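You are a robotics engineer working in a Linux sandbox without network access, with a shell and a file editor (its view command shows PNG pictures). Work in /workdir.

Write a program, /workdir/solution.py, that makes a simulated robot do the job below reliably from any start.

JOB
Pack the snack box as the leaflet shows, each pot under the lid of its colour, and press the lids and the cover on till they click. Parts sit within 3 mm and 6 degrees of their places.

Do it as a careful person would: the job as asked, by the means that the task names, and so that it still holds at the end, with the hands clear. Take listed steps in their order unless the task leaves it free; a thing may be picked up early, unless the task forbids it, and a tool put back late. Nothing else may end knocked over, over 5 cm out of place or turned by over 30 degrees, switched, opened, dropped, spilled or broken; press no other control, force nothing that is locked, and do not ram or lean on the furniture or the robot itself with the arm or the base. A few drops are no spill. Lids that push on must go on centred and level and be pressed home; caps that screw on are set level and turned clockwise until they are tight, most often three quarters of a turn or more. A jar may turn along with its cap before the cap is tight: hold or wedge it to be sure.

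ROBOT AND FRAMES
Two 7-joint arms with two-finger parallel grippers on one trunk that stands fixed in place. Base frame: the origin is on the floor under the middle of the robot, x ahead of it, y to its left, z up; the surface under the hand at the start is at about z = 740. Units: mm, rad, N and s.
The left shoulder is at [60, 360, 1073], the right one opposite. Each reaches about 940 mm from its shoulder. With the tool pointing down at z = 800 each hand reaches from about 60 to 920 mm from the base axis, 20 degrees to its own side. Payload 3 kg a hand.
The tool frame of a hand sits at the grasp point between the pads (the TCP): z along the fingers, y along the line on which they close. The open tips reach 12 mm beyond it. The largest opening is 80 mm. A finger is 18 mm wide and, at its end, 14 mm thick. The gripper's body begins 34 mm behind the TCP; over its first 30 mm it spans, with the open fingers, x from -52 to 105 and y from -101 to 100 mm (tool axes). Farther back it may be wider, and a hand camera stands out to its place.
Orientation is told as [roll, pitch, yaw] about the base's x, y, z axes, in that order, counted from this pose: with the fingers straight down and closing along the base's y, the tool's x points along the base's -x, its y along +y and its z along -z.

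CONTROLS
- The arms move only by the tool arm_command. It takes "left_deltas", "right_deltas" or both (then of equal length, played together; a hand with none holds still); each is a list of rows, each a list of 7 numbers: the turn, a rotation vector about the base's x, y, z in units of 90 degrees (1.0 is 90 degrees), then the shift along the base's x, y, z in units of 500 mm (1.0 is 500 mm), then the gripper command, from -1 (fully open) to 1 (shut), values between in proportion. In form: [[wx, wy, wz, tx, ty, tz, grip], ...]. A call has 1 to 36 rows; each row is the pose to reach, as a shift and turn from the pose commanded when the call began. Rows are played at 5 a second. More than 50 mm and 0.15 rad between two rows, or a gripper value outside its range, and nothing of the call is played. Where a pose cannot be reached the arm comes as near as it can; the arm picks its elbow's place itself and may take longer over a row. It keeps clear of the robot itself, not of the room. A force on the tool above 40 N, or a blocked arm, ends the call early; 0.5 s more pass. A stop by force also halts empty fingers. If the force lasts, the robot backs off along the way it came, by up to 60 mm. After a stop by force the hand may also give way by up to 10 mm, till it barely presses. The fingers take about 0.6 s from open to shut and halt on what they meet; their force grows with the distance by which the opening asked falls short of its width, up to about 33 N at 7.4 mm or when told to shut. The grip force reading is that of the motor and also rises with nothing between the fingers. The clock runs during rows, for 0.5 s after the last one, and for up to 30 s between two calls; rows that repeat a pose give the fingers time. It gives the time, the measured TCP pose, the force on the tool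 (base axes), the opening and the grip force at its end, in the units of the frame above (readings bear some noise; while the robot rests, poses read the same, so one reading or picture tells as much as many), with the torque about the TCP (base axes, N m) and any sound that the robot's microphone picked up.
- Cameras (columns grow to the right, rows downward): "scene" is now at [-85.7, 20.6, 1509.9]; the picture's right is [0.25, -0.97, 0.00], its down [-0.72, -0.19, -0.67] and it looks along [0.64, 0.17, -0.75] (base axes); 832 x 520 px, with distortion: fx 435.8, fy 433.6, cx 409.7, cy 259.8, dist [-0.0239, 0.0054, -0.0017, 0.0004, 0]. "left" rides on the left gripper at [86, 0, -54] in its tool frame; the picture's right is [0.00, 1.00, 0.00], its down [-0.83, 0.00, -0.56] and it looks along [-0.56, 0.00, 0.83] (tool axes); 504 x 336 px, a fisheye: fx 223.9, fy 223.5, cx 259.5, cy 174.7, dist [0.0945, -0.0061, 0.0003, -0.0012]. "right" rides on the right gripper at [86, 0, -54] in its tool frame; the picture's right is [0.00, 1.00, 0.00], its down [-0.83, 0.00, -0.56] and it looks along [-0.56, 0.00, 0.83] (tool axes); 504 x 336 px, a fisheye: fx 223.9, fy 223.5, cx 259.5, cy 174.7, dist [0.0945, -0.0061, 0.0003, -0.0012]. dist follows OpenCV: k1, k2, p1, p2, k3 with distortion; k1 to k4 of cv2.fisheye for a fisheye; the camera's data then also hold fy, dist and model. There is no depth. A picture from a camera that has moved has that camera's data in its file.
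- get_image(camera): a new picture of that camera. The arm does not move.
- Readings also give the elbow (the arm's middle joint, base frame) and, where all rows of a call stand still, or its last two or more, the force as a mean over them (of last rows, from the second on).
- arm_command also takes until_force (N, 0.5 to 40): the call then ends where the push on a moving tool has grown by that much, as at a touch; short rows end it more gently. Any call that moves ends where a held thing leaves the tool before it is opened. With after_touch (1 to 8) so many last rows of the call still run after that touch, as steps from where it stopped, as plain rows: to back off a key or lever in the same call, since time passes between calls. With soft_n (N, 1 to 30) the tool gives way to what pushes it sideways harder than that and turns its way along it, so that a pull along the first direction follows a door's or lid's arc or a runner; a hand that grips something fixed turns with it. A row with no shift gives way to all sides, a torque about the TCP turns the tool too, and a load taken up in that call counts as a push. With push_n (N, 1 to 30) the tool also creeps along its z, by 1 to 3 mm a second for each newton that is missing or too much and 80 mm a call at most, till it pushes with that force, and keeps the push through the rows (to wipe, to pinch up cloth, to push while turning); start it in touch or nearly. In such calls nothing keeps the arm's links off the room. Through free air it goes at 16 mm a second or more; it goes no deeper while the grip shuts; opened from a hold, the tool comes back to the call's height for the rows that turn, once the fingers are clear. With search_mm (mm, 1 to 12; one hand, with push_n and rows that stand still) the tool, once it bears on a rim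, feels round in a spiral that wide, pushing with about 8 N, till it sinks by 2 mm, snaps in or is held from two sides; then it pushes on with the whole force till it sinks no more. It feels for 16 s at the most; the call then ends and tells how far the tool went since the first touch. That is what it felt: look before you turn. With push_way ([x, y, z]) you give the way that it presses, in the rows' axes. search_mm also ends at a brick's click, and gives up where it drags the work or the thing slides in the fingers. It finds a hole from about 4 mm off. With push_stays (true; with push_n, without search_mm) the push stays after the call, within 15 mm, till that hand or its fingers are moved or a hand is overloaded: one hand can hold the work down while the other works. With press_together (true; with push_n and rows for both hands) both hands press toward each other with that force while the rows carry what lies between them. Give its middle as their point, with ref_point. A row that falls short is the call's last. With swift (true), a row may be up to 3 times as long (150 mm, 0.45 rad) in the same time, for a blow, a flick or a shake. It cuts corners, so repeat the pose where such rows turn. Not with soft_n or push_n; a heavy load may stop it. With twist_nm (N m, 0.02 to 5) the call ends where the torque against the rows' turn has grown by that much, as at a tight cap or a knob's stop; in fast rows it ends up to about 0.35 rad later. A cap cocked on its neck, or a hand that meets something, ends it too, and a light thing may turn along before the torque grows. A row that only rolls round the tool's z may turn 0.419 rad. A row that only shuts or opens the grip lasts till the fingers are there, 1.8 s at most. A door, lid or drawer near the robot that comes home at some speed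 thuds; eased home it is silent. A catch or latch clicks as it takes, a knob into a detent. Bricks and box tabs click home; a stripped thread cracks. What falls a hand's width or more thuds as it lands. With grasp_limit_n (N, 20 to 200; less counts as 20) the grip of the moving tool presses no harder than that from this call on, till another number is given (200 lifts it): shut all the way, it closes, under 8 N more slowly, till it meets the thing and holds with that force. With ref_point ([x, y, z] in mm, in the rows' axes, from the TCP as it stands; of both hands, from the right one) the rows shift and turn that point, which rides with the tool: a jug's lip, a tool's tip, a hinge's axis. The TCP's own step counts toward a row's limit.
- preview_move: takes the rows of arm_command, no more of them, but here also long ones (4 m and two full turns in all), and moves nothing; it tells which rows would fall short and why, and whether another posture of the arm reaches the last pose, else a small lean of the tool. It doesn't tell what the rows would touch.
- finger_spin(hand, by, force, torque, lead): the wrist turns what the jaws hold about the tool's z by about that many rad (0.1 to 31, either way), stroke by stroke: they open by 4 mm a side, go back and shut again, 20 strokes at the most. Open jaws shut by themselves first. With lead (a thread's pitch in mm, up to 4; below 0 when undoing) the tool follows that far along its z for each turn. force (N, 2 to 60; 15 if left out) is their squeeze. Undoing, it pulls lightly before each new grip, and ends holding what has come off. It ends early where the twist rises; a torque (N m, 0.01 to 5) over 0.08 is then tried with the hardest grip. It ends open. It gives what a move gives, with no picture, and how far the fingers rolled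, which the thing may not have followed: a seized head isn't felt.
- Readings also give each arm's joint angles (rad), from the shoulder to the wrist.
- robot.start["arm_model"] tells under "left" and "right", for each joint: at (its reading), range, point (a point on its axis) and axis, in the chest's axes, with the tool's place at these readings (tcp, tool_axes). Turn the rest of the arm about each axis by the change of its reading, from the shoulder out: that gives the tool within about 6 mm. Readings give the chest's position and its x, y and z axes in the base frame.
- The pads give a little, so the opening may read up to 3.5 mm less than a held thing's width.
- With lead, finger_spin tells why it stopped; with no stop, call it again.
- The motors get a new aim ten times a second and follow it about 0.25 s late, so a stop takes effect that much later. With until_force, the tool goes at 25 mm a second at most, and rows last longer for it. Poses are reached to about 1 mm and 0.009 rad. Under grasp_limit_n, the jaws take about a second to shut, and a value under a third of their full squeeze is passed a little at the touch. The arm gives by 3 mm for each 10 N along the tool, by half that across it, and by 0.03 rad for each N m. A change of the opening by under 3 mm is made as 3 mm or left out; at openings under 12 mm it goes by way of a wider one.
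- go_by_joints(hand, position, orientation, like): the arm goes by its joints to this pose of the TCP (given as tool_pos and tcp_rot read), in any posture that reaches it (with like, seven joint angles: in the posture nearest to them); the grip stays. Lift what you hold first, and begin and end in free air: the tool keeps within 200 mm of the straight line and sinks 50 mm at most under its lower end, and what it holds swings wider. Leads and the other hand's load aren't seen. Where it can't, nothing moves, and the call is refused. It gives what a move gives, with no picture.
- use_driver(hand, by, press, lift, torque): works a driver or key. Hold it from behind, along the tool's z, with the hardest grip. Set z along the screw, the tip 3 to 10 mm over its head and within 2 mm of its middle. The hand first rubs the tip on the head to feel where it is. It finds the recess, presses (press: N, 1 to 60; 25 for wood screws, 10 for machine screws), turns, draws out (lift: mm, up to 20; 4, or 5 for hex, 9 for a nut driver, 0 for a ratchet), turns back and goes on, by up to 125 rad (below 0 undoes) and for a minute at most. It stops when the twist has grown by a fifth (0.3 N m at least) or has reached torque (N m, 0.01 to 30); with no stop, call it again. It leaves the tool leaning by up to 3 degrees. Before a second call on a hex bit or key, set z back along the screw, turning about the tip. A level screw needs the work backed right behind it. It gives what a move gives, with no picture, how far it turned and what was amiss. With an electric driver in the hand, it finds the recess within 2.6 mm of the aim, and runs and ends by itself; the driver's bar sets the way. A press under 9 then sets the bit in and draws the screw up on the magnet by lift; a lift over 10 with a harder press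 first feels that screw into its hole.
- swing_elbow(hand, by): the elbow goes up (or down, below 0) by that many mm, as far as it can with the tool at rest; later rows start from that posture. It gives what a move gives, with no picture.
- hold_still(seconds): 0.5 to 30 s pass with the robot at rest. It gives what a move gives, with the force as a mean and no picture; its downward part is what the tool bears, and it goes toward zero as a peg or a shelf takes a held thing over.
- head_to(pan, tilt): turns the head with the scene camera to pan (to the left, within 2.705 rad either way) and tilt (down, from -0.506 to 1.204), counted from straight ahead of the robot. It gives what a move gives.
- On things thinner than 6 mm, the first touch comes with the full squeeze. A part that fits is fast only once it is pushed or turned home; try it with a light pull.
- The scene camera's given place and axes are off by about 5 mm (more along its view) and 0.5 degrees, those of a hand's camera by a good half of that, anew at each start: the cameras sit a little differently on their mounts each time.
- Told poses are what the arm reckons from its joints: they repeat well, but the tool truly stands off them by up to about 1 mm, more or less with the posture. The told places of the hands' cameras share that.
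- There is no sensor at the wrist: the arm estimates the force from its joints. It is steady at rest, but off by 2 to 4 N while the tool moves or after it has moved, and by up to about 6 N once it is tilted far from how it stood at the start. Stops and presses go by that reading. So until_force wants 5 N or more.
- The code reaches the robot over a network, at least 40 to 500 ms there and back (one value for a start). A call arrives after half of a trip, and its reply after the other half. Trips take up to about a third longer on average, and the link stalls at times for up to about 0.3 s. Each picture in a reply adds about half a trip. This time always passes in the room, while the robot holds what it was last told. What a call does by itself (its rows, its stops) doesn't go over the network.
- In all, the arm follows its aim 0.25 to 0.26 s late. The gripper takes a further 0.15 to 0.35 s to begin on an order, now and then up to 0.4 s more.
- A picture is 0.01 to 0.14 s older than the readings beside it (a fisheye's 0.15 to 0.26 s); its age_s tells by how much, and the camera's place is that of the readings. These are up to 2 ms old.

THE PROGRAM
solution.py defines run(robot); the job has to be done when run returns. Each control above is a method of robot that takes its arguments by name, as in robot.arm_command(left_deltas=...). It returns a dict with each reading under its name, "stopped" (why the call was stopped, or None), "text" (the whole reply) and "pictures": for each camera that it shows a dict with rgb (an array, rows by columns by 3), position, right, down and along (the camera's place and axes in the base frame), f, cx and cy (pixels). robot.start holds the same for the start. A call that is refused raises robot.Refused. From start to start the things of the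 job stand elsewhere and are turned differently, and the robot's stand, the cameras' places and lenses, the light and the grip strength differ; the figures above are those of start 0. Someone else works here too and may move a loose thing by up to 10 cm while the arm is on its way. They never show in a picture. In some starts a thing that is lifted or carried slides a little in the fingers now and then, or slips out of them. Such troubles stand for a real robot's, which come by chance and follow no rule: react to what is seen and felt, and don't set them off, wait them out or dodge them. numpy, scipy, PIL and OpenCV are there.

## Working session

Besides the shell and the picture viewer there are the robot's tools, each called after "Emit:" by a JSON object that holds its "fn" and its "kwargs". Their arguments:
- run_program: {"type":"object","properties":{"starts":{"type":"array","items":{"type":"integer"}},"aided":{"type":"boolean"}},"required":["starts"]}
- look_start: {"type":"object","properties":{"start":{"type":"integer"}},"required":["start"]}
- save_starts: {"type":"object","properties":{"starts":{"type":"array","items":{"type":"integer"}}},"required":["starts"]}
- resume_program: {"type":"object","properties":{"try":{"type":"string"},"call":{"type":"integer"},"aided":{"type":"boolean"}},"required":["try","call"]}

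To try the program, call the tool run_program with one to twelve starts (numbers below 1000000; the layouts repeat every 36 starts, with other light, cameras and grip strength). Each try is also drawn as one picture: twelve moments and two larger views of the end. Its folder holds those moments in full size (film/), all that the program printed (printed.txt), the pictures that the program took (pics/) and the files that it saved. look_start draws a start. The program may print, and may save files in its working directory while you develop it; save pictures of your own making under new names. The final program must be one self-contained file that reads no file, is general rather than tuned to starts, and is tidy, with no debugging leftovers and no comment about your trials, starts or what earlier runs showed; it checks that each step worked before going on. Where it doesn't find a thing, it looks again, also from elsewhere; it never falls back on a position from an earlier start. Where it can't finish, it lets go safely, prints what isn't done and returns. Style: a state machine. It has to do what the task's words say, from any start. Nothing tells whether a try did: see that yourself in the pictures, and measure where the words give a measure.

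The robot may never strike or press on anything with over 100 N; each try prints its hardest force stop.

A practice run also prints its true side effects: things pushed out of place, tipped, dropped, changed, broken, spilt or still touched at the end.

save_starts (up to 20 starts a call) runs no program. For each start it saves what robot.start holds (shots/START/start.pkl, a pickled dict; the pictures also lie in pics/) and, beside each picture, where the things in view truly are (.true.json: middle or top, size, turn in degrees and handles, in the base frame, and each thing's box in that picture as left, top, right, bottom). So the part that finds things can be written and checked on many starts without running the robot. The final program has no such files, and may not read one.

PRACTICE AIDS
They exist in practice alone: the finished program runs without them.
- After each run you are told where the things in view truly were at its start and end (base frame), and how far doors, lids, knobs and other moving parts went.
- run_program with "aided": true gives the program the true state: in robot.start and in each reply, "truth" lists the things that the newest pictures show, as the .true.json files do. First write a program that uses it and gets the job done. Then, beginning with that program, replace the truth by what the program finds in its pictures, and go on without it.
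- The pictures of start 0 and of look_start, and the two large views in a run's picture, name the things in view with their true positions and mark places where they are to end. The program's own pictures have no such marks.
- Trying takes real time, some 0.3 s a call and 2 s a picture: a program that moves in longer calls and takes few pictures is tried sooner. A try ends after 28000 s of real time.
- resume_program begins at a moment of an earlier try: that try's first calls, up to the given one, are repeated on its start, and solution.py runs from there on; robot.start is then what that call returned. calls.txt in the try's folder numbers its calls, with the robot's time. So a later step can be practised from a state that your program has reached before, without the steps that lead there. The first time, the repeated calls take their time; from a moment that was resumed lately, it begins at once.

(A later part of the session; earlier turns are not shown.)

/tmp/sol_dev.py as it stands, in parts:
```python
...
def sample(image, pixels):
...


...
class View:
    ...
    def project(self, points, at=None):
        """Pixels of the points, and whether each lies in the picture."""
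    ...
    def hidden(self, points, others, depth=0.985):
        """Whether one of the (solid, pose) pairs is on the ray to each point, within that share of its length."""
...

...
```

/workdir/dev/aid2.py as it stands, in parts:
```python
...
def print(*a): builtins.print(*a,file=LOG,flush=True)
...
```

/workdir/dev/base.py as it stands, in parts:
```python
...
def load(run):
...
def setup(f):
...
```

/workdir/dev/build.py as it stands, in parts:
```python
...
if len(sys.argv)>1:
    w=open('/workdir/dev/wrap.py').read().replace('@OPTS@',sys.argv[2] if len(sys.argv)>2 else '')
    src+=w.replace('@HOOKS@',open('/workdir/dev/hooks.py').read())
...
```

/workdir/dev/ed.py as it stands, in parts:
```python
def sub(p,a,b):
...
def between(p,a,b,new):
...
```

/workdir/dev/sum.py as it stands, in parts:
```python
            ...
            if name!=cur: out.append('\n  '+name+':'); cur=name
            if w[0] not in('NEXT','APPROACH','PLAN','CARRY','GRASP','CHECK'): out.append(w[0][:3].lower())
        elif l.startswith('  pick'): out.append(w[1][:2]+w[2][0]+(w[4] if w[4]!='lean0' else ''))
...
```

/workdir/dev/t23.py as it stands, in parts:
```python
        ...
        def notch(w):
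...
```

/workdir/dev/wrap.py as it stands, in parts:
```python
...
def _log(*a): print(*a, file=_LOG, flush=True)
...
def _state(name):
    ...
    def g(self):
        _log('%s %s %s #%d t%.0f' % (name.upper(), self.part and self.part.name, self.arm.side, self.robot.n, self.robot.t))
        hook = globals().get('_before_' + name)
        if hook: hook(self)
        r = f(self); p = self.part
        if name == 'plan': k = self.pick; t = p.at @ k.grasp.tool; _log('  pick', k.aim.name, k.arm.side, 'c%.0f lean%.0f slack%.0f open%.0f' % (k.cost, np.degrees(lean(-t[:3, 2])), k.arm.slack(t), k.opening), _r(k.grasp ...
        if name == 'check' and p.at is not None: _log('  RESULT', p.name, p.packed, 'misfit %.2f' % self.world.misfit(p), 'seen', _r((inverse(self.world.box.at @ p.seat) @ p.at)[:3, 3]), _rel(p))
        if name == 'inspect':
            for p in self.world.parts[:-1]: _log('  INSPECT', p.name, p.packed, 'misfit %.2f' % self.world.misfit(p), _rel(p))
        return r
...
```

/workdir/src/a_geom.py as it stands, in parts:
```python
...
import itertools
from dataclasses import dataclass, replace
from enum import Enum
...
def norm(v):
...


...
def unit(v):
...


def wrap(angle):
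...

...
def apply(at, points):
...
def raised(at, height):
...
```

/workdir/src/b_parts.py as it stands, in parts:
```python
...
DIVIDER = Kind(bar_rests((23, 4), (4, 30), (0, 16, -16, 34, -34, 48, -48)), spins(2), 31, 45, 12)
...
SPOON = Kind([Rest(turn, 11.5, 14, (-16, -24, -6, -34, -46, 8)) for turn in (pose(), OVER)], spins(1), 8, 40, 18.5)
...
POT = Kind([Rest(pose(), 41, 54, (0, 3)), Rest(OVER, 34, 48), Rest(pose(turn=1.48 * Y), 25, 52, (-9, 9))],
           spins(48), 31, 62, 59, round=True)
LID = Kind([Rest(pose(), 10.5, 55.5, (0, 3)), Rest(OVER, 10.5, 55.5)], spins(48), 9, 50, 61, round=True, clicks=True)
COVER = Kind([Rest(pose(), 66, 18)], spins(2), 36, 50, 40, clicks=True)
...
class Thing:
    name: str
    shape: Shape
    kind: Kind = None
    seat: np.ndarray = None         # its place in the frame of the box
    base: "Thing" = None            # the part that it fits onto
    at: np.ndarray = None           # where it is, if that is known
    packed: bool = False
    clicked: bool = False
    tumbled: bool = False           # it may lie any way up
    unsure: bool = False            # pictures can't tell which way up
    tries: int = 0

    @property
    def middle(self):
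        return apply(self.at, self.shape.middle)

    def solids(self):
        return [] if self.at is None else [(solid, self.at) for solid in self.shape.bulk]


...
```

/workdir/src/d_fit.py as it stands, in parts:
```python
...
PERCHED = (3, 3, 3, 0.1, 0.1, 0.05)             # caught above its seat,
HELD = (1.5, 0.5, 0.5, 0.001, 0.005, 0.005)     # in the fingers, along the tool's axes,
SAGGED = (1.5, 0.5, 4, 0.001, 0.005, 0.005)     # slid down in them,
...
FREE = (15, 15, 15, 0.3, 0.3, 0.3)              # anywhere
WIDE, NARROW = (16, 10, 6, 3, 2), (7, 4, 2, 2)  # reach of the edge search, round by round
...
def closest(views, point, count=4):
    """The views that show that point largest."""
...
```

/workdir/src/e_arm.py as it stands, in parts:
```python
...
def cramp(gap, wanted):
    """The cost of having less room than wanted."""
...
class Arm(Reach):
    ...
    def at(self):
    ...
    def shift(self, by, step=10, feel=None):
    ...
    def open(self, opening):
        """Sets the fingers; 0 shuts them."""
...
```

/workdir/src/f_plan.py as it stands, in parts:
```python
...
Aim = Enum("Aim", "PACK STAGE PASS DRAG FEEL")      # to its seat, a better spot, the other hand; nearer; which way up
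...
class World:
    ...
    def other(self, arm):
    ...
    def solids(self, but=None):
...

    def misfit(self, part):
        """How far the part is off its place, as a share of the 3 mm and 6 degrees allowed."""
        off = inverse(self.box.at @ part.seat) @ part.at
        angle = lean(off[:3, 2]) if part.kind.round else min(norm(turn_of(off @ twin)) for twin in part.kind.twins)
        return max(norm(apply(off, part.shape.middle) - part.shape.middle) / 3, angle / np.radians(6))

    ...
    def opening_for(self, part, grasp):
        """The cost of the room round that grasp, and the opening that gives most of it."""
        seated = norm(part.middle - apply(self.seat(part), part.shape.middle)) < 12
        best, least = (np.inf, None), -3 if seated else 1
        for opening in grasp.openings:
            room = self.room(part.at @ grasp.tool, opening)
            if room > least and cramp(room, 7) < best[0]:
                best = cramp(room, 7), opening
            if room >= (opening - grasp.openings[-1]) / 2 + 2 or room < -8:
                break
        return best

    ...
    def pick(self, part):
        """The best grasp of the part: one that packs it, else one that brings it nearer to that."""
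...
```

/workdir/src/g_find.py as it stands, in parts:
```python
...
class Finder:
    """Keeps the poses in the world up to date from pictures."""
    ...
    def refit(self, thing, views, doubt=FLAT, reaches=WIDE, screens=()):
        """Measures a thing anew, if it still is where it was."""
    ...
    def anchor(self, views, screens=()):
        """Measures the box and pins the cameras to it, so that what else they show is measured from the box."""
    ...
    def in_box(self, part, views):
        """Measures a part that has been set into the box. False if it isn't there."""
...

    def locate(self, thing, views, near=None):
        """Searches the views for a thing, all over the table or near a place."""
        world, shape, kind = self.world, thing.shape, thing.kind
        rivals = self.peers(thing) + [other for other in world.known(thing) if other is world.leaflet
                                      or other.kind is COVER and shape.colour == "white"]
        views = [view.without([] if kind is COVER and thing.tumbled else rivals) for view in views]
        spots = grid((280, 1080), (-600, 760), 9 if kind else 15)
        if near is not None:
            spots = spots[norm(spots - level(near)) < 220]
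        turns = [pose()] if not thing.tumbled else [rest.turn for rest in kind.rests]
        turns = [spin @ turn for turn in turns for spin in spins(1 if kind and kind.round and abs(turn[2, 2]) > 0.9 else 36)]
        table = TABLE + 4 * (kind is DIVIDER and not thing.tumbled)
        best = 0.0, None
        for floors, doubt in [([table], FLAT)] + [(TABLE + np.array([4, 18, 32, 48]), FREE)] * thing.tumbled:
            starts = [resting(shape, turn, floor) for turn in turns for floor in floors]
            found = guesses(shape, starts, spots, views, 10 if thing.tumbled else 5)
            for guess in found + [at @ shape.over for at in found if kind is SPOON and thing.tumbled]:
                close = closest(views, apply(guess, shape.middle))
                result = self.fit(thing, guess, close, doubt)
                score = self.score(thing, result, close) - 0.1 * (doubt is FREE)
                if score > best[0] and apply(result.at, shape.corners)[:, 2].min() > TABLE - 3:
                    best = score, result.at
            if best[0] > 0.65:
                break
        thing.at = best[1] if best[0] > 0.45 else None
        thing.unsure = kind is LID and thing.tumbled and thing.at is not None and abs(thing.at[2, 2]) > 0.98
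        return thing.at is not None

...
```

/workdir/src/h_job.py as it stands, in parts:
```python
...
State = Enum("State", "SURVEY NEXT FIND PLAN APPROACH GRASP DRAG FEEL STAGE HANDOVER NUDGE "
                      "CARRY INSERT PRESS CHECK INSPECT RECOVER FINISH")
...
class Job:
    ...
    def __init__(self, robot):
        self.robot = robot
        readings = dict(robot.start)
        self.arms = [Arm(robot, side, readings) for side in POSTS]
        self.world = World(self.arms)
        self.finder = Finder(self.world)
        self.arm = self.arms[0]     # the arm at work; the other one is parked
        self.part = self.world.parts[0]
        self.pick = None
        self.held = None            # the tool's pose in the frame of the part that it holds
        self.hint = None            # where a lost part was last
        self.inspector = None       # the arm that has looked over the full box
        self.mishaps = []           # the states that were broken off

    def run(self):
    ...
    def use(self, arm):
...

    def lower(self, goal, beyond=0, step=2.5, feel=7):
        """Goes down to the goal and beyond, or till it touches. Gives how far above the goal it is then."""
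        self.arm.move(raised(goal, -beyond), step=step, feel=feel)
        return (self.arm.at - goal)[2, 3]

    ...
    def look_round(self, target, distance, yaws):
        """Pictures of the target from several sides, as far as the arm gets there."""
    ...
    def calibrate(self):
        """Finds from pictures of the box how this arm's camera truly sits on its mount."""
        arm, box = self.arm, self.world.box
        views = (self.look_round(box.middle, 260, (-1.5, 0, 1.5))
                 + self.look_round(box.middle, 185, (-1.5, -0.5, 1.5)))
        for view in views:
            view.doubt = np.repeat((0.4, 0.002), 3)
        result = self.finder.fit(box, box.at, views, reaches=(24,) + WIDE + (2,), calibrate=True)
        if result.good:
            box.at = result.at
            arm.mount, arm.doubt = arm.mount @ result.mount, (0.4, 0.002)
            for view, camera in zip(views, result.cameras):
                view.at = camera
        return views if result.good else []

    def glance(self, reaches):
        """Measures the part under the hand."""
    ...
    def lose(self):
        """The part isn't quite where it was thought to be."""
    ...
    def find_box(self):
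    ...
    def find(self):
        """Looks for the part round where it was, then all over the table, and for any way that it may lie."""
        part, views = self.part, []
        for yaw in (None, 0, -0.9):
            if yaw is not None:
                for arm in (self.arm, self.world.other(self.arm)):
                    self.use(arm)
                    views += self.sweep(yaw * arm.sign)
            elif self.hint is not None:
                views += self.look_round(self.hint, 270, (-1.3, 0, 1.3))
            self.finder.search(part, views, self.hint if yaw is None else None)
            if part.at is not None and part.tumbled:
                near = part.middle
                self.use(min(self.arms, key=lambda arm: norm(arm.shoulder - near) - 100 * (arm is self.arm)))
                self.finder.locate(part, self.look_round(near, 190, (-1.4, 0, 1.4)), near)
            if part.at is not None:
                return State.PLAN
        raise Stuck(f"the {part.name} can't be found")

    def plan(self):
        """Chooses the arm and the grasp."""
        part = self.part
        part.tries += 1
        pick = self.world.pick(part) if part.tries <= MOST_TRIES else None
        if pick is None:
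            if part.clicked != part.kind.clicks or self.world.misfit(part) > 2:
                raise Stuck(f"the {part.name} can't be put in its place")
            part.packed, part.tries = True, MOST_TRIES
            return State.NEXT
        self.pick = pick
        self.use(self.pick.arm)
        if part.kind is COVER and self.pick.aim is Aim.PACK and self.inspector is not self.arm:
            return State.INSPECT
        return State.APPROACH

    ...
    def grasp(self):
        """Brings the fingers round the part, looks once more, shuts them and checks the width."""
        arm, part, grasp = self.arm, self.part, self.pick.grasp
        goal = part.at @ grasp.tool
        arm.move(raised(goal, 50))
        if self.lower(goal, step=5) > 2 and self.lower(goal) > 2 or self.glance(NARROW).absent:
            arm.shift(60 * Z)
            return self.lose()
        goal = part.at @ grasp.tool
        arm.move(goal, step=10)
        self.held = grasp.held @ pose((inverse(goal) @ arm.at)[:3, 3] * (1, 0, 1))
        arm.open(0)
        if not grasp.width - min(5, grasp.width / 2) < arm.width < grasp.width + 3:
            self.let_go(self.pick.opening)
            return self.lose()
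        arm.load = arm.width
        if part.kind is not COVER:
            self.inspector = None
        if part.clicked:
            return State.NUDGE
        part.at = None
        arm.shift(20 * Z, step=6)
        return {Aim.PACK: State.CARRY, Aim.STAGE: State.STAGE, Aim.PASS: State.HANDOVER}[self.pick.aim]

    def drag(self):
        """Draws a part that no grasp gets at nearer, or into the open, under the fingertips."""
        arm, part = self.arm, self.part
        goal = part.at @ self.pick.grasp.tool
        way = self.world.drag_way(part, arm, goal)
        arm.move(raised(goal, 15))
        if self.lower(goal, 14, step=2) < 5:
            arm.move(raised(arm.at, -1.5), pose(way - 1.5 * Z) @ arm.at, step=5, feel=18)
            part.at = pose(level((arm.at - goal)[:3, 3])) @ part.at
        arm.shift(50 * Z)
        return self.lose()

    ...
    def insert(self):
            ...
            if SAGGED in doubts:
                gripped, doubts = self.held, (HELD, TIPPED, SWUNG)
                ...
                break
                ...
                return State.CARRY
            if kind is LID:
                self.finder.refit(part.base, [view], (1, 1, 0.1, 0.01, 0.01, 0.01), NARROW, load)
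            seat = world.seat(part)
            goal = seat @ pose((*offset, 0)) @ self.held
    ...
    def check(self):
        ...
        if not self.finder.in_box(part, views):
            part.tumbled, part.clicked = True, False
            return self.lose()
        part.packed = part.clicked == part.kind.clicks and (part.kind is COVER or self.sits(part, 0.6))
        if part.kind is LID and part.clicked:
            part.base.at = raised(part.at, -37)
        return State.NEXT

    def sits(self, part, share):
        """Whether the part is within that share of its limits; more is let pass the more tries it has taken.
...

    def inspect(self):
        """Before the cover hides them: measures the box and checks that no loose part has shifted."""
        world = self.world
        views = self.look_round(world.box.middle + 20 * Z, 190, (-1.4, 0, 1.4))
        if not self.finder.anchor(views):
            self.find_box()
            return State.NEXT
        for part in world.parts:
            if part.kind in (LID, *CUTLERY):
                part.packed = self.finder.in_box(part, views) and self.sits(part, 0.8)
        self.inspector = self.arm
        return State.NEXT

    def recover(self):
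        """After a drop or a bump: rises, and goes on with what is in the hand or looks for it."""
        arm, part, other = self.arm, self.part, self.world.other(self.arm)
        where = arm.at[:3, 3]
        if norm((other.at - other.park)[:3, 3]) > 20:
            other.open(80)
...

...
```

```bash
cd /workdir && cat > /tmp/p.py <<'EOF'
exec(open('/workdir/dev/ed.py').read())
B,D,E,F,G,H=['src/'+n for n in ('b_parts.py','d_fit.py','e_arm.py','f_plan.py','g_find.py','h_job.py')]
sub('src/a_geom.py','from dataclasses import dataclass, replace','from dataclasses import dataclass, field, replace')
sub(B,'''    tries: int = 0
''','''    tries: int = 0
    bumps: list = field(default_factory=list)       # tool poses short of which the fingers landed on something
''')
sub(G,'''    def locate(self, thing, views, near=None):''','''    def notch(self, part, at, views):
        """How clearly the views show a divider's slot where that pose has it: in the white one above, else below."""
        heights = np.arange(3, 13, 3) + 15 * (part.base is None)
        lines = apply(at, heights[:, None, None] * Z + np.arange(-9, 10, 1.5)[:, None] * X)
        total = 0
        for view in closest(views, part.middle):
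            pixels, seen = view.project(lines)
            seen &= ~view.hidden(lines.reshape(-1, 3), view.screens + self.world.solids(part)).reshape(seen.shape)
            colours = np.log(sample(view.rgb, pixels[seen.all(1)]) + 20)
            total += np.minimum(*(norm(colours[:, 4:9] - colours[:, [end]]) for end in (0, -1))).max(1).sum()
        return total

    def locate(self, thing, views, near=None):''')
sub(G,'''            for guess in found + [at @ shape.over for at in found if kind is SPOON and thing.tumbled]:
''','''            if doubt is FREE and thing.at is not None:
                found.append(thing.at)
            for guess in found + [at @ shape.over for at in found if kind is SPOON and thing.tumbled]:
''')
sub(G,'''        thing.unsure = kind is LID''','''        if kind is DIVIDER and thing.tumbled and thing.at is not None:
            if self.notch(thing, thing.at @ shape.over, views) > 1.5 * self.notch(thing, thing.at, views) + 1.5:
                thing.at = thing.at @ shape.over
        thing.unsure = kind is LID''')
sub(G,'''        if result.good:
            rise = (result.at - guess)[2, 3]
            part.at = raised(result.at, -rise * (abs(rise) < 2.5))
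        return result.good''','''        if not result.good or part.kind is DIVIDER and result.support < 0.7:
            return False
        rise = (result.at - guess)[2, 3]
        part.at = raised(result.at, -rise * (abs(rise) < 2.5))
        return True''')
# bumps
sub(F,'''        best, least = (np.inf, None), -3 if seated else 1
        for opening in grasp.openings:
            room = self.room(part.at @ grasp.tool, opening)
            if room > least and cramp(room, 7) < best[0]:
                best = cramp(room, 7), opening
''','''        best, least = (np.inf, None), -3 if seated else 1
        tool = part.at @ grasp.tool
        bumps = sum(norm((tool - bump)[:3, 3]) < 12 and abs(tool[:3, 1] @ bump[:3, 1]) > 0.9 for bump in part.bumps)
        for opening in grasp.openings if bumps < 2 else ():
            room = self.room(tool, opening)
            if room > least and cramp(room, 7) + 6 * bumps < best[0]:
                best = cramp(room, 7) + 6 * bumps, opening
''')
sub(H,'''        if self.lower(goal, step=5) > 2 and self.lower(goal) > 2 or self.glance(NARROW).absent:
            arm.shift(60 * Z)
''','''        landed = self.lower(goal, step=5) > 2 and self.lower(goal) > 2
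        if landed or self.glance(NARROW).absent:
            part.bumps += [goal] * int(landed)
            arm.shift(60 * Z)
''')
sub(H,'''        part.at = None
        arm.shift(20 * Z, step=6)''','''        part.at, part.bumps = None, []
        arm.shift(20 * Z, step=6)''')
sub(H,'''        if self.lower(goal, 14, step=2) < 5:
''','''        height = self.lower(goal, 14, step=2)
        if height > 2:      # it rests on something, which may come along
            way = 40 * unit(way)
        if height < 8:
''')
# review after trouble
sub(H,'''        self.mishaps = []''','''        self.shaken = False         # something went wrong that may have shifted what is packed
        self.mishaps = []''')
sub(H,'''        if part.kind is COVER and self.pick.aim is Aim.PACK and self.inspector is not self.arm:
            return State.INSPECT
''','''        closing = part.kind is COVER and pick.aim is Aim.PACK
        if self.shaken and self.world.uppermost() or closing and self.inspector is not self.arm:
            part.tries -= 1
            return State.INSPECT
''')
sub(H,'''            if kind is LID:
                self.finder.refit(part.base, [view], (1, 1, 0.1, 0.01, 0.01, 0.01), NARROW, load)
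''','''            if part.base and not self.finder.refit(part.base, [view], BELOW, NARROW, load).good and part.tries < 4:
                break
''')
sub(D,'''HELD = (1.5''','''BELOW = (1, 1, 0.1, 0.01, 0.01, 0.01)           # packed, under the part that comes onto it,
HELD = (1.5''')
sub(H,'''        self.inspector = None
        return State.STAGE
''','''        self.shaken = True
        return State.STAGE
''')
sub(H,'''            part.tumbled, part.clicked = True, False
            return self.lose()''','''            part.tumbled, part.clicked, self.shaken = True, False, True
            return self.lose()''')
between(H,'    def inspect(self):','    def recover(self):','''    def inspect(self):
        """After trouble, and before the cover hides them: checks that the packed parts haven't shifted."""
        world = self.world
        views = self.look_round(world.box.middle + 20 * Z, 190, (-1.4, 0, 1.4))
        if not self.finder.anchor(views):
            self.find_box()
        for part in world.uppermost():
            part.packed = self.finder.in_box(part, views) and self.sits(part, 0.8)
        self.inspector, self.shaken = self.arm, False
        return State.NEXT

''')
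sub(H,'''        where = arm.at[:3, 3]
''','''        where, self.shaken = arm.at[:3, 3], True
''')
sub(F,'''    def misfit(self, part):''','''    def uppermost(self):
        """The packed parts that can still be taken out."""
        packed = [part for part in self.parts if part.packed]
        below = [part.base for part in self.parts if part.packed or part.clicked]
        return [part for part in packed if part not in below
                and (part.kind is not DIVIDER or all(other.kind is not POT for other in packed))]

    def misfit(self, part):''')
sub('dev/wrap.py','''for p in self.world.parts[:-1]: _log(''','''for p in _up: _log(''')
sub('dev/wrap.py','''        r = f(self); p = self.part
''','''        _up = self.world.uppermost(); r = f(self); p = self.part
''')
sub('dev/wrap.py',"if name == 'plan': k","if name == 'plan' and r is State.APPROACH: k")
sub('dev/sum.py',"out.append(w[0][:3].lower())","out.append('see' if w[0]=='INSPECT' else w[0][:3].lower())")
sub('dev/sum.py',"(PA[lr]\\S* ins )?","(see )?")
EOF
python3 /tmp/p.py && python3 dev/build.py dev && cat > dev/t24.py <<'EOF'
exec(open('/workdir/dev/base.py').read())
BELOW=(1,1,0.1,0.01,0.01,0.01)
# white divider seen under the held yellow one; ice / yellow divider in the last look over the box
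for run in sorted(glob.glob('/workdir/runs/02[136]*')):
    run=run.split('/')[-1]; V,F=load(run); out=[]; done=set()
    for i,f in enumerate(F):
        if f[0]=='box' and len(f[1])==1 and F[i-1][0]=='yellow divider' and F[i-1][1]==f[1] and len(out)<7:
            W,t=setup(f); fd=Finder(W); v=V[f[1][0]]; W.box.at=f[3]; v.at=f[5][0]; v.doubt=np.full(6,1e-5); y=W.parts[1]
            load_=[(s,F[i-1][3]) for s in y.shape.bulk]
            r=fd.refit(W.parts[0],[v],BELOW,NARROW,load_); out.append('%.2f/%d(t%d)'%(r.support,r.count,v.T['white divider']['tilt']))
        if f[0]=='box' and len(f[1])==3 and f[1][0]>60 and 'ice' not in done and not f[6]:
            done.add('ice'); W,t=setup(f); fd=Finder(W); vs=[V[k] for k in f[1]]
            for p in W.parts: p.packed=False
            fd.anchor(vs); p=W.parts[2]; ok=fd.in_box(p,vs); out.append('ice %s %.2f'%(ok,W.misfit(p)))
    print(run,' '.join(out))
EOF
python3 dev/t24.py
```

```text
1981 lines
021_start0 
021_start13 0.69/88(t0) ice True 0.08
021_start21 0.83/110(t0) ice True 0.30
021_start3 0.41/110(t0) 0.54/90(t0) 0.43/113(t0) 0.42/97(t0) 0.68/63(t0) 0.92/107(t0) 0.90/113(t0)
021_start5 0.90/108(t0) ice True 0.13
021_start8 0.88/104(t0) ice True 0.42
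023_start0 0.92/102(t0) 0.85/110(t0) ice True 0.29
023_start12 0.92/110(t0) ice True 0.40
023_start17 0.85/116(t0)
023_start24 0.92/106(t0) ice True 0.38
023_start28 0.85/123(t0) 0.81/123(t0) 0.83/121(t1) ice True 0.10
023_start9 0.79/118(t0) ice True 0.17
026_start0 
026_start12 0.93/114(t0) 0.96/113(t0) 0.11/103(t12) 0.11/103(t10) 0.13/111(t11) 0.17/113(t10) 0.13/112(t11) ice True 0.49
026_start17 0.86/118(t0) ice True 0.18
026_start24 1.00/111(t0) ice True 0.57
026_start30 
026_start31 0.80/122(t0) 0.74/123(t0) 0.65/124(t0)
```

```bash
cd /workdir && cat > /tmp/p.py <<'EOF'
exec(open('/workdir/dev/ed.py').read())
B,D,E,F,G,H=['src/'+n for n in ('b_parts.py','d_fit.py','e_arm.py','f_plan.py','g_find.py','h_job.py')]
sub(H,'''        closing = part.kind is COVER and pick.aim is Aim.PACK
        if self.shaken and self.world.uppermost() or closing and self.inspector is not self.arm:
            part.tries -= 1
            return State.INSPECT
''','''        if part.kind is COVER and pick.aim is Aim.PACK and self.inspector is not self.arm:
            return State.INSPECT
''')
sub(H,'''        part = self.part
        part.tries += 1
        pick =''','''        part = self.part
        if self.shaken and self.world.uppermost():
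            self.use_nearest(self.world.box.middle)
            return State.INSPECT
        part.tries += 1
        pick =''')
sub(H,'''                self.use(min(self.arms, key=lambda arm: norm(arm.shoulder - near) - 100 * (arm is self.arm)))
''','''                self.use_nearest(near)
''')
sub(H,'''    def lower(self, goal''','''    def use_nearest(self, place):
        self.use(min(self.arms, key=lambda arm: norm(arm.shoulder - place) - 100 * (arm is self.arm)))

    def lower(self, goal''')
sub(H,'''            if part.base and not self.finder.refit(part.base, [view], BELOW, NARROW, load).good and part.tries < 4:
                break
''','''            if part.base:
                below = self.finder.refit(part.base, [view], BELOW if kind is LID else FIXED, NARROW, load)
                if below.absent and part.tries < 4:
                    break
''')
sub(D,'''BELOW = (1, 1, 0.1, 0.01, 0.01, 0.01)           # packed, under the part that comes onto it,
''','''BELOW = (1, 1, 0.1, 0.01, 0.01, 0.01)           # a pot under the lid that comes onto it,
FIXED = (0.2, 0.2, 0.1, 0.01, 0.002, 0.002)     # a divider under the other,
''')
sub(H,'''        part.packed = part.clicked == part.kind.clicks and (part.kind is COVER or self.sits(part, 0.6))
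''','''        part.packed = part.clicked == part.kind.clicks and (part.kind is COVER or self.sits(part, 0.6))
        self.shaken &= len(world.uppermost()) > 1 or part.base is not None
''') if 0 else None
EOF
python3 /tmp/p.py && python3 dev/build.py dev
```

```text
1988 lines
```

Emit:
{"fn": "run_program", "kwargs": {"starts": [0,30,31,32,33,34], "aided": true}}

```text
start 0: the program ran to its end; ended at 2146 s after 1056 calls; force stops 1, the hardest at 40 N; side effects: none; picture: runs/027_start0/film.png
truly, at the start (base frame, mm): teal snack box middle [617.0, 211.0, 757.0], turned -94.0 degrees; white divider middle [751.0, 222.0, 759.0], turned -84.0 degrees; yellow divider middle [795.0, 227.0, 759.0], turned -84.0 degrees; ice pack middle [808.0, 382.0, 763.0], turned 19.0 degrees; green toddler spoon middle [904.0, 605.0, 746.0], turned -136.0 degrees; orange toddler fork middle [800.0, 585.0, 746.0], turned -173.0 degrees; red snack pot middle [705.0, -218.0, 762.0], turned 54.0 degrees; green snack pot middle [832.0, -81.0, 762.0], turned 99.0 degrees; yellow snack pot middle [824.0, 77.0, 762.0], turned 81.0 degrees; purple snack pot middle [474.0, 62.0, 762.0], turned -39.0 degrees; red pot lid middle [478.0, 153.0, 745.0], turned -178.0 degrees; green pot lid middle [818.0, -249.0, 745.0], turned -178.0 degrees; yellow pot lid middle [704.0, -32.0, 745.0], turned -115.0 degrees; purple pot lid middle [510.0, -201.0, 745.0], turned -136.0 degrees; snack box cover middle [593.0, 460.0, 776.0], turned -172.0 degrees; small drainer middle [773.0, 224.0, 746.0], turned -84.0 degrees
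truly, at the end (base frame, mm): teal snack box middle [614.0, 217.0, 757.0], turned -95.0 degrees; white divider middle [618.0, 266.0, 759.0], turned 85.0 degrees; yellow divider middle [618.0, 266.0, 759.0], turned -5.0 degrees; ice pack middle [611.0, 187.0, 767.0], turned 85.0 degrees; green toddler spoon middle [609.0, 154.0, 774.0], turned -95.0 degrees; orange toddler fork middle [608.0, 122.0, 774.0], turned 86.0 degrees; red snack pot middle [651.0, 296.0, 766.0], turned 83.0 degrees; green snack pot middle [645.0, 231.0, 766.0], turned 125.0 degrees; yellow snack pot middle [590.0, 301.0, 766.0], turned 106.0 degrees; purple snack pot middle [585.0, 237.0, 766.0], turned -15.0 degrees; red pot lid middle [651.0, 296.0, 786.0], turned -131.0 degrees; green pot lid middle [645.0, 231.0, 786.0], turned 100.0 degrees; yellow pot lid middle [590.0, 301.0, 786.0], turned -88.0 degrees; purple pot lid middle [585.0, 237.0, 786.0], turned -91.0 degrees; snack box cover middle [614.0, 217.0, 795.0], turned 85.0 degrees
The box is packed and closed.

start 30: the program ran to its end; ended at 876 s after 410 calls; force stops 0; side effects: none; picture: runs/027_start30/film.png
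truly, at the start (base frame, mm): teal snack box middle [550.0, 192.0, 757.0], turned 175.0 degrees; white divider middle [731.0, 193.0, 759.0], turned -91.0 degrees; yellow divider middle [775.0, 192.0, 759.0], turned -91.0 degrees; ice pack middle [696.0, 315.0, 763.0], turned 90.0 degrees; green toddler spoon middle [721.0, 546.0, 746.0], turned -6.0 degrees; orange toddler fork middle [817.0, 530.0, 746.0], turned -81.0 degrees; red snack pot middle [588.0, -178.0, 762.0], turned -56.0 degrees; green snack pot middle [497.0, -25.0, 762.0], turned 23.0 degrees; yellow snack pot middle [682.0, 11.0, 762.0], turned 158.0 degrees; purple snack pot middle [388.0, -58.0, 762.0], turned -55.0 degrees; red pot lid middle [708.0, -199.0, 745.0], turned -9.0 degrees; green pot lid middle [801.0, 72.0, 745.0], turned -171.0 degrees; yellow pot lid middle [778.0, -44.0, 745.0], turned 70.0 degrees; purple pot lid middle [698.0, -76.0, 745.0], turned -2.0 degrees; snack box cover middle [549.0, 520.0, 776.0], turned 133.0 degrees; small drainer middle [753.0, 192.0, 746.0], turned -91.0 degrees
truly, at the end (base frame, mm): teal snack box middle [564.0, 193.0, 757.0], turned -177.0 degrees; white divider middle [613.0, 196.0, 759.0], turned 3.0 degrees; yellow divider middle [613.0, 196.0, 759.0], turned 93.0 degrees; ice pack middle [534.0, 189.0, 767.0], turned -177.0 degrees; green toddler spoon middle [500.0, 189.0, 774.0], turned -176.0 degrees; orange toddler fork middle [817.0, 530.0, 746.0], turned -81.0 degrees; red snack pot middle [588.0, -178.0, 762.0], turned -56.0 degrees; green snack pot middle [497.0, -25.0, 762.0], turned 23.0 degrees; yellow snack pot middle [682.0, 11.0, 762.0], turned 158.0 degrees; purple snack pot middle [388.0, -58.0, 762.0], turned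 -55.0 degrees; red pot lid middle [708.0, -199.0, 745.0], turned -9.0 degrees; green pot lid middle [801.0, 72.0, 745.0], turned -171.0 degrees; yellow pot lid middle [778.0, -44.0, 745.0], turned 70.0 degrees; purple pot lid middle [698.0, -76.0, 745.0], turned -2.0 degrees; snack box cover middle [549.0, 520.0, 776.0], turned 133.0 degrees
Giving up: the spoon can't be put in its place
Not in place: spoon, fork, red pot, green pot, yellow pot, purple pot, red lid, green lid, yellow lid, purple lid, cover

start 31: the program ran to its end; ended at 2550 s after 1220 calls; force stops 0; side effects: none; picture: runs/027_start31/film.png
truly, at the start (base frame, mm): teal snack box middle [501.0, 220.0, 757.0], turned -172.0 degrees; white divider middle [688.0, 155.0, 759.0], turned -80.0 degrees; yellow divider middle [731.0, 163.0, 759.0], turned -80.0 degrees; ice pack middle [714.0, 343.0, 763.0], turned -163.0 degrees; green toddler spoon middle [649.0, 493.0, 746.0], turned -8.0 degrees; orange toddler fork middle [790.0, 353.0, 746.0], turned -160.0 degrees; red snack pot middle [538.0, 76.0, 762.0], turned 50.0 degrees; green snack pot middle [562.0, -10.0, 762.0], turned 171.0 degrees; yellow snack pot middle [747.0, -3.0, 762.0], turned -167.0 degrees; purple snack pot middle [599.0, -132.0, 762.0], turned -158.0 degrees; red pot lid middle [469.0, -145.0, 745.0], turned -126.0 degrees; green pot lid middle [764.0, -294.0, 745.0], turned 59.0 degrees; yellow pot lid middle [726.0, -157.0, 745.0], turned -86.0 degrees; purple pot lid middle [581.0, -241.0, 745.0], turned 180.0 degrees; snack box cover middle [491.0, 509.0, 776.0], turned 117.0 degrees; small drainer middle [709.0, 159.0, 746.0], turned -80.0 degrees
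truly, at the end (base frame, mm): teal snack box middle [504.0, 219.0, 757.0], turned -173.0 degrees; white divider middle [553.0, 225.0, 759.0], turned -173.0 degrees; yellow divider middle [553.0, 225.0, 759.0], turned -83.0 degrees; ice pack middle [474.0, 215.0, 767.0], turned -173.0 degrees; green toddler spoon middle [441.0, 212.0, 774.0], turned -174.0 degrees; orange toddler fork middle [408.0, 210.0, 775.0], turned -170.0 degrees; red snack pot middle [588.0, 198.0, 766.0], turned -37.0 degrees; green snack pot middle [525.0, 190.0, 766.0], turned -4.0 degrees; yellow snack pot middle [583.0, 258.0, 766.0], turned -89.0 degrees; purple snack pot middle [518.0, 251.0, 766.0], turned -151.0 degrees; red pot lid middle [588.0, 198.0, 786.0], turned -59.0 degrees; green pot lid middle [525.0, 190.0, 786.0], turned 159.0 degrees; yellow pot lid middle [583.0, 258.0, 786.0], turned -49.0 degrees; purple pot lid middle [518.0, 251.0, 786.0], turned 165.0 degrees; snack box cover middle [504.0, 219.0, 795.0], turned -173.0 degrees
The box is packed and closed.

start 32: the program ran to its end; ended at 291 s after 110 calls; force stops 0; side effects: none; picture: runs/027_start32/film.png
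truly, at the start (base frame, mm): teal snack box middle [491.0, 223.0, 757.0], turned 153.0 degrees; white divider middle [733.0, 170.0, 759.0], turned -76.0 degrees; yellow divider middle [775.0, 181.0, 759.0], turned -76.0 degrees; ice pack middle [759.0, 311.0, 763.0], turned -104.0 degrees; green toddler spoon middle [694.0, 553.0, 746.0], turned -5.0 degrees; orange toddler fork middle [817.0, 579.0, 746.0], turned -144.0 degrees; red snack pot middle [749.0, -128.0, 762.0], turned 86.0 degrees; green snack pot middle [566.0, -27.0, 762.0], turned 96.0 degrees; yellow snack pot middle [657.0, -57.0, 762.0], turned -74.0 degrees; purple snack pot middle [480.0, -103.0, 762.0], turned 3.0 degrees; red pot lid middle [526.0, -219.0, 745.0], turned -127.0 degrees; green pot lid middle [767.0, 57.0, 745.0], turned 12.0 degrees; yellow pot lid middle [821.0, -232.0, 745.0], turned -124.0 degrees; purple pot lid middle [630.0, -165.0, 745.0], turned 5.0 degrees; snack box cover middle [564.0, 506.0, 776.0], turned -82.0 degrees; small drainer middle [754.0, 176.0, 746.0], turned -76.0 degrees
truly, at the end (base frame, mm): teal snack box middle [491.0, 223.0, 757.0], turned 153.0 degrees; white divider middle [733.0, 172.0, 759.0], turned -76.0 degrees; yellow divider middle [775.0, 181.0, 759.0], turned -76.0 degrees; ice pack middle [759.0, 311.0, 763.0], turned -104.0 degrees; green toddler spoon middle [694.0, 553.0, 746.0], turned -5.0 degrees; orange toddler fork middle [817.0, 579.0, 746.0], turned -144.0 degrees; red snack pot middle [749.0, -128.0, 762.0], turned 86.0 degrees; green snack pot middle [566.0, -27.0, 762.0], turned 96.0 degrees; yellow snack pot middle [657.0, -57.0, 762.0], turned -74.0 degrees; purple snack pot middle [480.0, -103.0, 762.0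], turned 3.0 degrees; red pot lid middle [526.0, -219.0, 745.0], turned -127.0 degrees; green pot lid middle [767.0, 57.0, 745.0], turned 12.0 degrees; yellow pot lid middle [821.0, -232.0, 745.0], turned -124.0 degrees; purple pot lid middle [630.0, -165.0, 745.0], turned 5.0 degrees; snack box cover middle [564.0, 506.0, 776.0], turned -82.0 degrees
Giving up: the white divider can't be found
Not in place: white divider, yellow divider, ice pack, spoon, fork, red pot, green pot, yellow pot, purple pot, red lid, green lid, yellow lid, purple lid, cover

start 33: the program ran to its end; ended at 1814 s after 827 calls; force stops 0; side effects: none; picture: runs/027_start33/film.png
truly, at the start (base frame, mm): teal snack box middle [542.0, 82.0, 757.0], turned 9.0 degrees; white divider middle [716.0, 108.0, 759.0], turned -85.0 degrees; yellow divider middle [760.0, 112.0, 759.0], turned -85.0 degrees; ice pack middle [726.0, 252.0, 763.0], turned -109.0 degrees; green toddler spoon middle [885.0, 472.0, 746.0], turned -145.0 degrees; orange toddler fork middle [702.0, 505.0, 746.0], turned 73.0 degrees; red snack pot middle [365.0, -166.0, 762.0], turned -168.0 degrees; green snack pot middle [590.0, -295.0, 762.0], turned 44.0 degrees; yellow snack pot middle [505.0, -127.0, 762.0], turned 70.0 degrees; purple snack pot middle [850.0, -248.0, 762.0], turned 29.0 degrees; red pot lid middle [666.0, -195.0, 745.0], turned 135.0 degrees; green pot lid middle [673.0, -67.0, 745.0], turned 21.0 degrees; yellow pot lid middle [763.0, -108.0, 745.0], turned 157.0 degrees; purple pot lid middle [685.0, -303.0, 745.0], turned 175.0 degrees; snack box cover middle [493.0, 275.0, 776.0], turned -3.0 degrees; small drainer middle [738.0, 110.0, 746.0], turned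 -85.0 degrees
truly, at the end (base frame, mm): teal snack box middle [540.0, 81.0, 757.0], turned 9.0 degrees; white divider middle [491.0, 74.0, 759.0], turned 9.0 degrees; yellow divider middle [491.0, 73.0, 759.0], turned -81.0 degrees; ice pack middle [571.0, 85.0, 767.0], turned -171.0 degrees; green toddler spoon middle [603.0, 89.0, 774.0], turned 9.0 degrees; orange toddler fork middle [635.0, 96.0, 774.0], turned 9.0 degrees; red snack pot middle [452.0, 99.0, 766.0], turned -155.0 degrees; green snack pot middle [518.0, 109.0, 766.0], turned 8.0 degrees; yellow snack pot middle [463.0, 38.0, 766.0], turned 57.0 degrees; purple snack pot middle [528.0, 50.0, 766.0], turned 65.0 degrees; red pot lid middle [452.0, 99.0, 786.0], turned 136.0 degrees; green pot lid middle [518.0, 109.0, 786.0], turned 82.0 degrees; yellow pot lid middle [463.0, 38.0, 786.0], turned 149.0 degrees; purple pot lid middle [528.0, 50.0, 786.0], turned 154.0 degrees; snack box cover middle [540.0, 81.0, 795.0], turned 9.0 degrees
The box is packed and closed.

start 34: the program ran to its end; ended at 2181 s after 1007 calls; force stops 0; side effects: none; picture: runs/027_start34/film.png
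truly, at the start (base frame, mm): teal snack box middle [526.0, 169.0, 757.0], turned 77.0 degrees; white divider middle [730.0, 25.0, 759.0], turned -95.0 degrees; yellow divider middle [774.0, 21.0, 759.0], turned -95.0 degrees; ice pack middle [702.0, 268.0, 763.0], turned 48.0 degrees; green toddler spoon middle [678.0, 418.0, 746.0], turned 175.0 degrees; orange toddler fork middle [912.0, 393.0, 746.0], turned 175.0 degrees; red snack pot middle [543.0, -32.0, 762.0], turned -11.0 degrees; green snack pot middle [420.0, -137.0, 762.0], turned -96.0 degrees; yellow snack pot middle [752.0, -256.0, 762.0], turned -26.0 degrees; purple snack pot middle [408.0, -224.0, 762.0], turned -99.0 degrees; red pot lid middle [615.0, -270.0, 745.0], turned 93.0 degrees; green pot lid middle [759.0, -152.0, 745.0], turned -126.0 degrees; yellow pot lid middle [612.0, -127.0, 745.0], turned 98.0 degrees; purple pot lid middle [534.0, -390.0, 745.0], turned 162.0 degrees; snack box cover middle [449.0, 450.0, 776.0], turned -161.0 degrees; small drainer middle [752.0, 23.0, 746.0], turned -95.0 degrees
truly, at the end (base frame, mm): teal snack box middle [524.0, 167.0, 757.0], turned 77.0 degrees; white divider middle [514.0, 120.0, 759.0], turned -103.0 degrees; yellow divider middle [514.0, 120.0, 759.0], turned -13.0 degrees; ice pack middle [532.0, 197.0, 767.0], turned -103.0 degrees; green toddler spoon middle [539.0, 229.0, 774.0], turned 77.0 degrees; orange toddler fork middle [545.0, 261.0, 774.0], turned 78.0 degrees; red snack pot middle [475.0, 95.0, 766.0], turned -46.0 degrees; green snack pot middle [490.0, 158.0, 766.0], turned -88.0 degrees; yellow snack pot middle [536.0, 81.0, 766.0], turned 10.0 degrees; purple snack pot middle [551.0, 145.0, 766.0],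 turned 57.0 degrees; red pot lid middle [475.0, 95.0, 786.0], turned 161.0 degrees; green pot lid middle [490.0, 158.0, 786.0], turned -147.0 degrees; yellow pot lid middle [536.0, 81.0, 786.0], turned 150.0 degrees; purple pot lid middle [551.0, 145.0, 786.0], turned 178.0 degrees; snack box cover middle [524.0, 167.0, 795.0], turned 77.0 degrees
The box is packed and closed.
```

```bash
cd /workdir && python3 dev/sum.py 027 | grep -v "^  [rgyp]l: PA.*fee . PA. -\?0 ins . pre . snap@[0-9.]* 0\.[0-9]* $" | grep -v "^  [rgyp]p: PA. -\?0 DROP rec fin loc+0/0 loc+0/0 see PA. -\?0 ins -\?[01] 0"
```

```text
027_start0 
  wd: sur PAl -0 DROP rec fin PAllean2 0 han unw unw ins 24 4 4 0.10 
  yd: see PAl 0 DROP rec fin loc- loc+92/92 loc+94/92 see unw DRl dra -10 fin loc+93/93 loc+93/93 PAllean27 5 4 fin loc+92/93 loc+94/93 PAllean27 -0 han rec han REFUSED go_by_joints it found no way there; nothing moved REFUSED go_by_joints it found no way there; nothing moved REFUSED go_by_joints it found no way there; nothing moved REFUSED go_by_joints it found no way there; nothing moved REFUSED go_by_joints it fou
  ip: see PAl -0 SLIP rec fin loc+0/0 loc+0/0 see PAl 0 DROP rec fin loc+87/87 loc+87/87 see PAllean24 0 han sta unw SLIP rec fin loc+90/90 loc+90/90 see PAr 0 han sta -0 fin loc+ PAl 1 ins 1 0.29 
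  spo: DRllean43 dra 0 fin loc+ STllean30 -0 sta 5 fin loc+ PAl -0 DROP rec fin loc+15/15 loc+16/15 see PAllean16 -0 ins -0 STOP#507(the force on the tool pa) 0.21 
  for: PAl -0 DROP rec fin loc+0/180 loc+0/180 see PAl 1 ins 2 BAD 0.67 PAl -0 ins -0 0.29 
  rp: STr -0 sta -0 fin loc+ PAl 0 DROP rec fin loc+0/0 loc+0/0 see PAl 0 ins 0 0.25 
  gl: STr 0 sta -0 fin loc+ PAl -0 DROP rec fin loc+180/0 loc+180/0 see FEl fee 1 PAl -1 ins 2 pre 3 snap@18.5 0.45 
  yl: PAl PAl -0 ins 3 pre 3 snap@18.4 0.38 
  pl: PAl 0 DROP rec fin loc+0/0 loc+0/0 see INSPECT yellow lid False misfit 0.83 true [1.4 -0.1 0.0] yaw 0 tilt 0 
  yl: PAllean1 -0 nud 0 0.31 
  pl: FEr fee 1 PAl 0 ins 2 pre 3 snap@22.3 0.11 
  cov: see unw PAl 0 DROP rec fin loc+16/16 loc+16/16 see INSPECT yellow lid False misfit 0.70 true [1.4 -0.1 0.0] yaw 0 tilt 0 INSPECT purple lid False misfit 0.12 true [-1.4 0.4 0.0] yaw 0 tilt 0 
  yl: 
  pl: 
  Non: fin real 1718 cpu 130
027_start30 
  wd: sur PAl 0 DROP rec fin DRllean14 dra 0 fin DRl dra 1 fin PAl -0 han unw ins 20 -0 -1 0.13 
  yd: see PAl -0 DROP rec fin loc+90/90 loc+90/90 see PAllean9 0 han unw ins sta 1 fin loc+0/0 loc+0/0 see unw PAl 0 ins 30 -0 -0 0.07 
  ip: PAl -0 DROP rec fin loc+90/90 loc+90/90 see unw PAl 0 han unw sta unw 1 fin loc+ PAl -0 ins 22 0 0.35 
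  spo: PAl 0 DROP rec fin loc+24/22 loc+24/22 see unw PAllean24 0 ins 2 BAD 0.73 STllean29 -0 fin loc+ fin real 709 cpu 45
027_start31 
  wd: sur loc- unw PAl 0 DROP SLIP rec fin DRl dra 3 fin PAl 12 12 fin PAl 12 12 fin DRl dra 0 fin PAllean15 0 han unw ins 1 1 0.14 
  yd: see PAl unw PAl -0 DROP rec fin loc+96/96 loc+95/96 see unw PAllean15 -0 han unw ins 29 -1 -1 0.17 
  ip: PAl -0 DROP rec fin loc+6/6 loc+6/6 see PAllean6 -0 ins 1 0.20 
  spo: PAl 0 DROP rec fin unw loc+5/0 loc+5/0 see PAllean5 0 ins 5 0.28 
  for: PAl -0 DROP rec fin loc+13/89 unw loc+32/89 see PAllean32 1 ins 6 0.57 
  rp: PAl -0 DROP rec fin loc+85/86 loc+85/86 see INSPECT fork False misfit 0.57 true [0.3 0.2 -4.0] yaw -8 tilt 90 
  for: PAl 0 ins -4 BAD 0.65 PAl 0 ins -1 0.20 
  rp: PAllean17 0 han SLIP rec fin unw loc+0/0 unw loc+0/0 see PAl -0 SLIP rec fin unw loc+0/0 loc+0/0 see INSPECT fork False misfit 0.39 true [-0.9 -1.6 -4.0] yaw -9 tilt 90 
  gp: PAl -0 DROP rec fin loc+85/86 loc+85/86 see INSPECT fork False misfit 1.16 true [-3.9 -1.3 -4.0] yaw 85 tilt 90 
  gp: PAr 0 han unw sta 1 fin loc+ PAl 0 ins -1 0.23 
  yp: PAl 0 DROP rec fin loc- loc+85/86 loc+86/86 see INSPECT fork False misfit 0.49 true [-2.8 -0.4 -4.0] yaw -87 tilt 90 
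  yp: DRllean14 dra -2 fin loc+85/86 loc+85/86 PAllean7 -0 han sta -1 fin loc+ PAl -0 ins -2 0.16 
  pp: PAl 0 DROP rec fin loc+0/0 loc+2/0 see unw PArlean2 -0 ins 0 0.58 
  rl: PAr 0 DROP rec fin loc+180/0 loc+180/0 see unw INSPECT fork False misfit 0.66 true [-2.8 -0.4 -4.0] yaw 3 tilt 90 
  rl: FEl fee 1 PAl -0 ins 1 pre 2 snap@13.1 0.23 
  gl: PAr fin loc+ PAr 0 ins 2 pre 2 snap@10.2 BAD 0.70 PAl -0 nud 0 0.46 
  cov: see PAl -0 DROP rec fin loc+0/0 loc+0/0 see PAl 0 SLIP rec fin loc+0/0 loc+0/0 see INSPECT fork False misfit 0.83 true [-2.8 -0.4 -4.0] yaw 3 tilt 90 
  cov: see PAl -0 ins 12 12 12 12 12 4 pre 3 snap@16.7 0.19 
  Non: fin real 1951 cpu 134
027_start32 
  wd: sur PAl -0 DROP rec fin loc- loc- unw loc- fin real 215 cpu 43
027_start33 
  yd: PAl 0 DROP rec fin loc+0/0 loc+0/0 see PAl -0 ins 31 16 2 2 0.22 
  ip: PAl -0 DROP rec fin loc+0/0 loc+0/0 see PAl -0 ins 0 0.40 
  for: PAl -0 DROP rec fin loc+0/0 loc+0/0 see PAl -0 ins -0 0.31 
  gp: PAr -0 DROP rec fin loc+0/0 loc+0/0 see PAr fin loc+0/0 loc+0/0 PAr -0 ins 1 0.32 
  yp: PAr -0 DROP rec fin loc+24/26 loc+25/26 see PArlean25 -0 ins 0 0.75 
  pp: PAr 0 DROP rec fin loc+85/86 loc+85/86 see PAl -0 han sta -0 fin loc+ PAr 0 ins 0 0.22 
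  gl: PAr fin loc+ PAr -0 DROP rec fin loc+19/20 loc+19/20 see PArlean19 0 ins 4 pre 2 snap@18.7 unw BAD 0.76 PAllean1 -0 nud 0 BAD 1.51 PAllean1 -0 nud 0 0.65 
  yl: PAr -0 DROP rec fin loc+0/0 loc+180/0 see FEr fee 0 PAr 0 ins 2 pre 2 snap@17.9 BAD 0.88 PAl -0 nud 0 0.34 
  pl: unw PAr 0 DROP rec fin loc+0/0 loc+180/0 see FEr fee 0 PAr 0 ins 1 pre 1 snap@20.5 unw 0.34 
  cov: see PAl -0 DROP rec fin loc+0/0 loc+0/0 see PAl unw 0 ins 2 pre 2 snap@18.1 0.15 
  Non: fin real 1368 cpu 76
027_start34 
  wd: sur PAl -0 DROP rec fin PAl -0 ins -0 -0 0.23 
  yd: see PAllean8 -0 DROP rec fin loc+11/13 loc+12/13 see DRllean14 dra 6 fin loc+0/13 loc+0/13 PAl fin loc+13/13 loc+13/13 PAllean2 0 ins 9 -5 0.16 
  ip: PAl -0 DROP rec fin loc+90/90 loc+90/90 see PAllean18 0 han sta unw -3 fin loc+ PAl 0 ins 0 0.33 
  spo: PAl -0 DROP rec fin loc+180/180 loc+180/180 see unw PAl 0 han sta -2 fin loc+ PAl -0 ins 1 0.14 
  for: STllean41 fin loc+ STllean41 0 sta 1 fin loc+ PAl 0 DROP rec fin loc+21/16 loc+18/16 see STllean15 -0 sta 0 fin loc+ PAl 0 ins 0 0.11 
  rp: PAr 0 DROP rec fin loc+0/0 loc+0/0 see PAl unw 1 ins -0 0.49 
  yp: PAr -0 DROP rec fin loc+180/180 loc+180/180 see PAr -0 han SLIP rec fin loc+180/180 loc+180/180 see unw PAl -0 han sta -2 fin unw loc+ PAl 1 ins -1 0.31 
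  pp: PAr -0 DROP rec fin loc+85/86 loc+85/86 see unw PAl -0 han unw sta -0 fin loc+ PAl 0 ins 0 0.22 
  rl: PAr fin loc+ PAr 0 ins 5 pre 2 snap@17.1 0.15 
  gl: PAr 0 ins 2 pre 2 snap@18.2 unw BAD 0.64 PAl 1 nud 1 BAD 0.87 PAl 0 nud 0 0.47 
  yl: PAr -0 DROP rec fin loc+145/36 loc+36/36 see PAllean36 -0 ins 1 pre 2 snap@22.7 unw 0.29 
  pl: PAr 0 SLIP rec fin loc+0/0 loc+0/0 unw see unw FEr fee -0 PAr 0 ins 2 pre 2 snap@19.0 unw 0.43 
  cov: see PAl 0 DROP SLIP rec fin unw loc+0/0 loc+0/0 see PAl 1 ins 3 pre 3 snap@21.8 0.18 
  Non: fin real 1624 cpu 103
```

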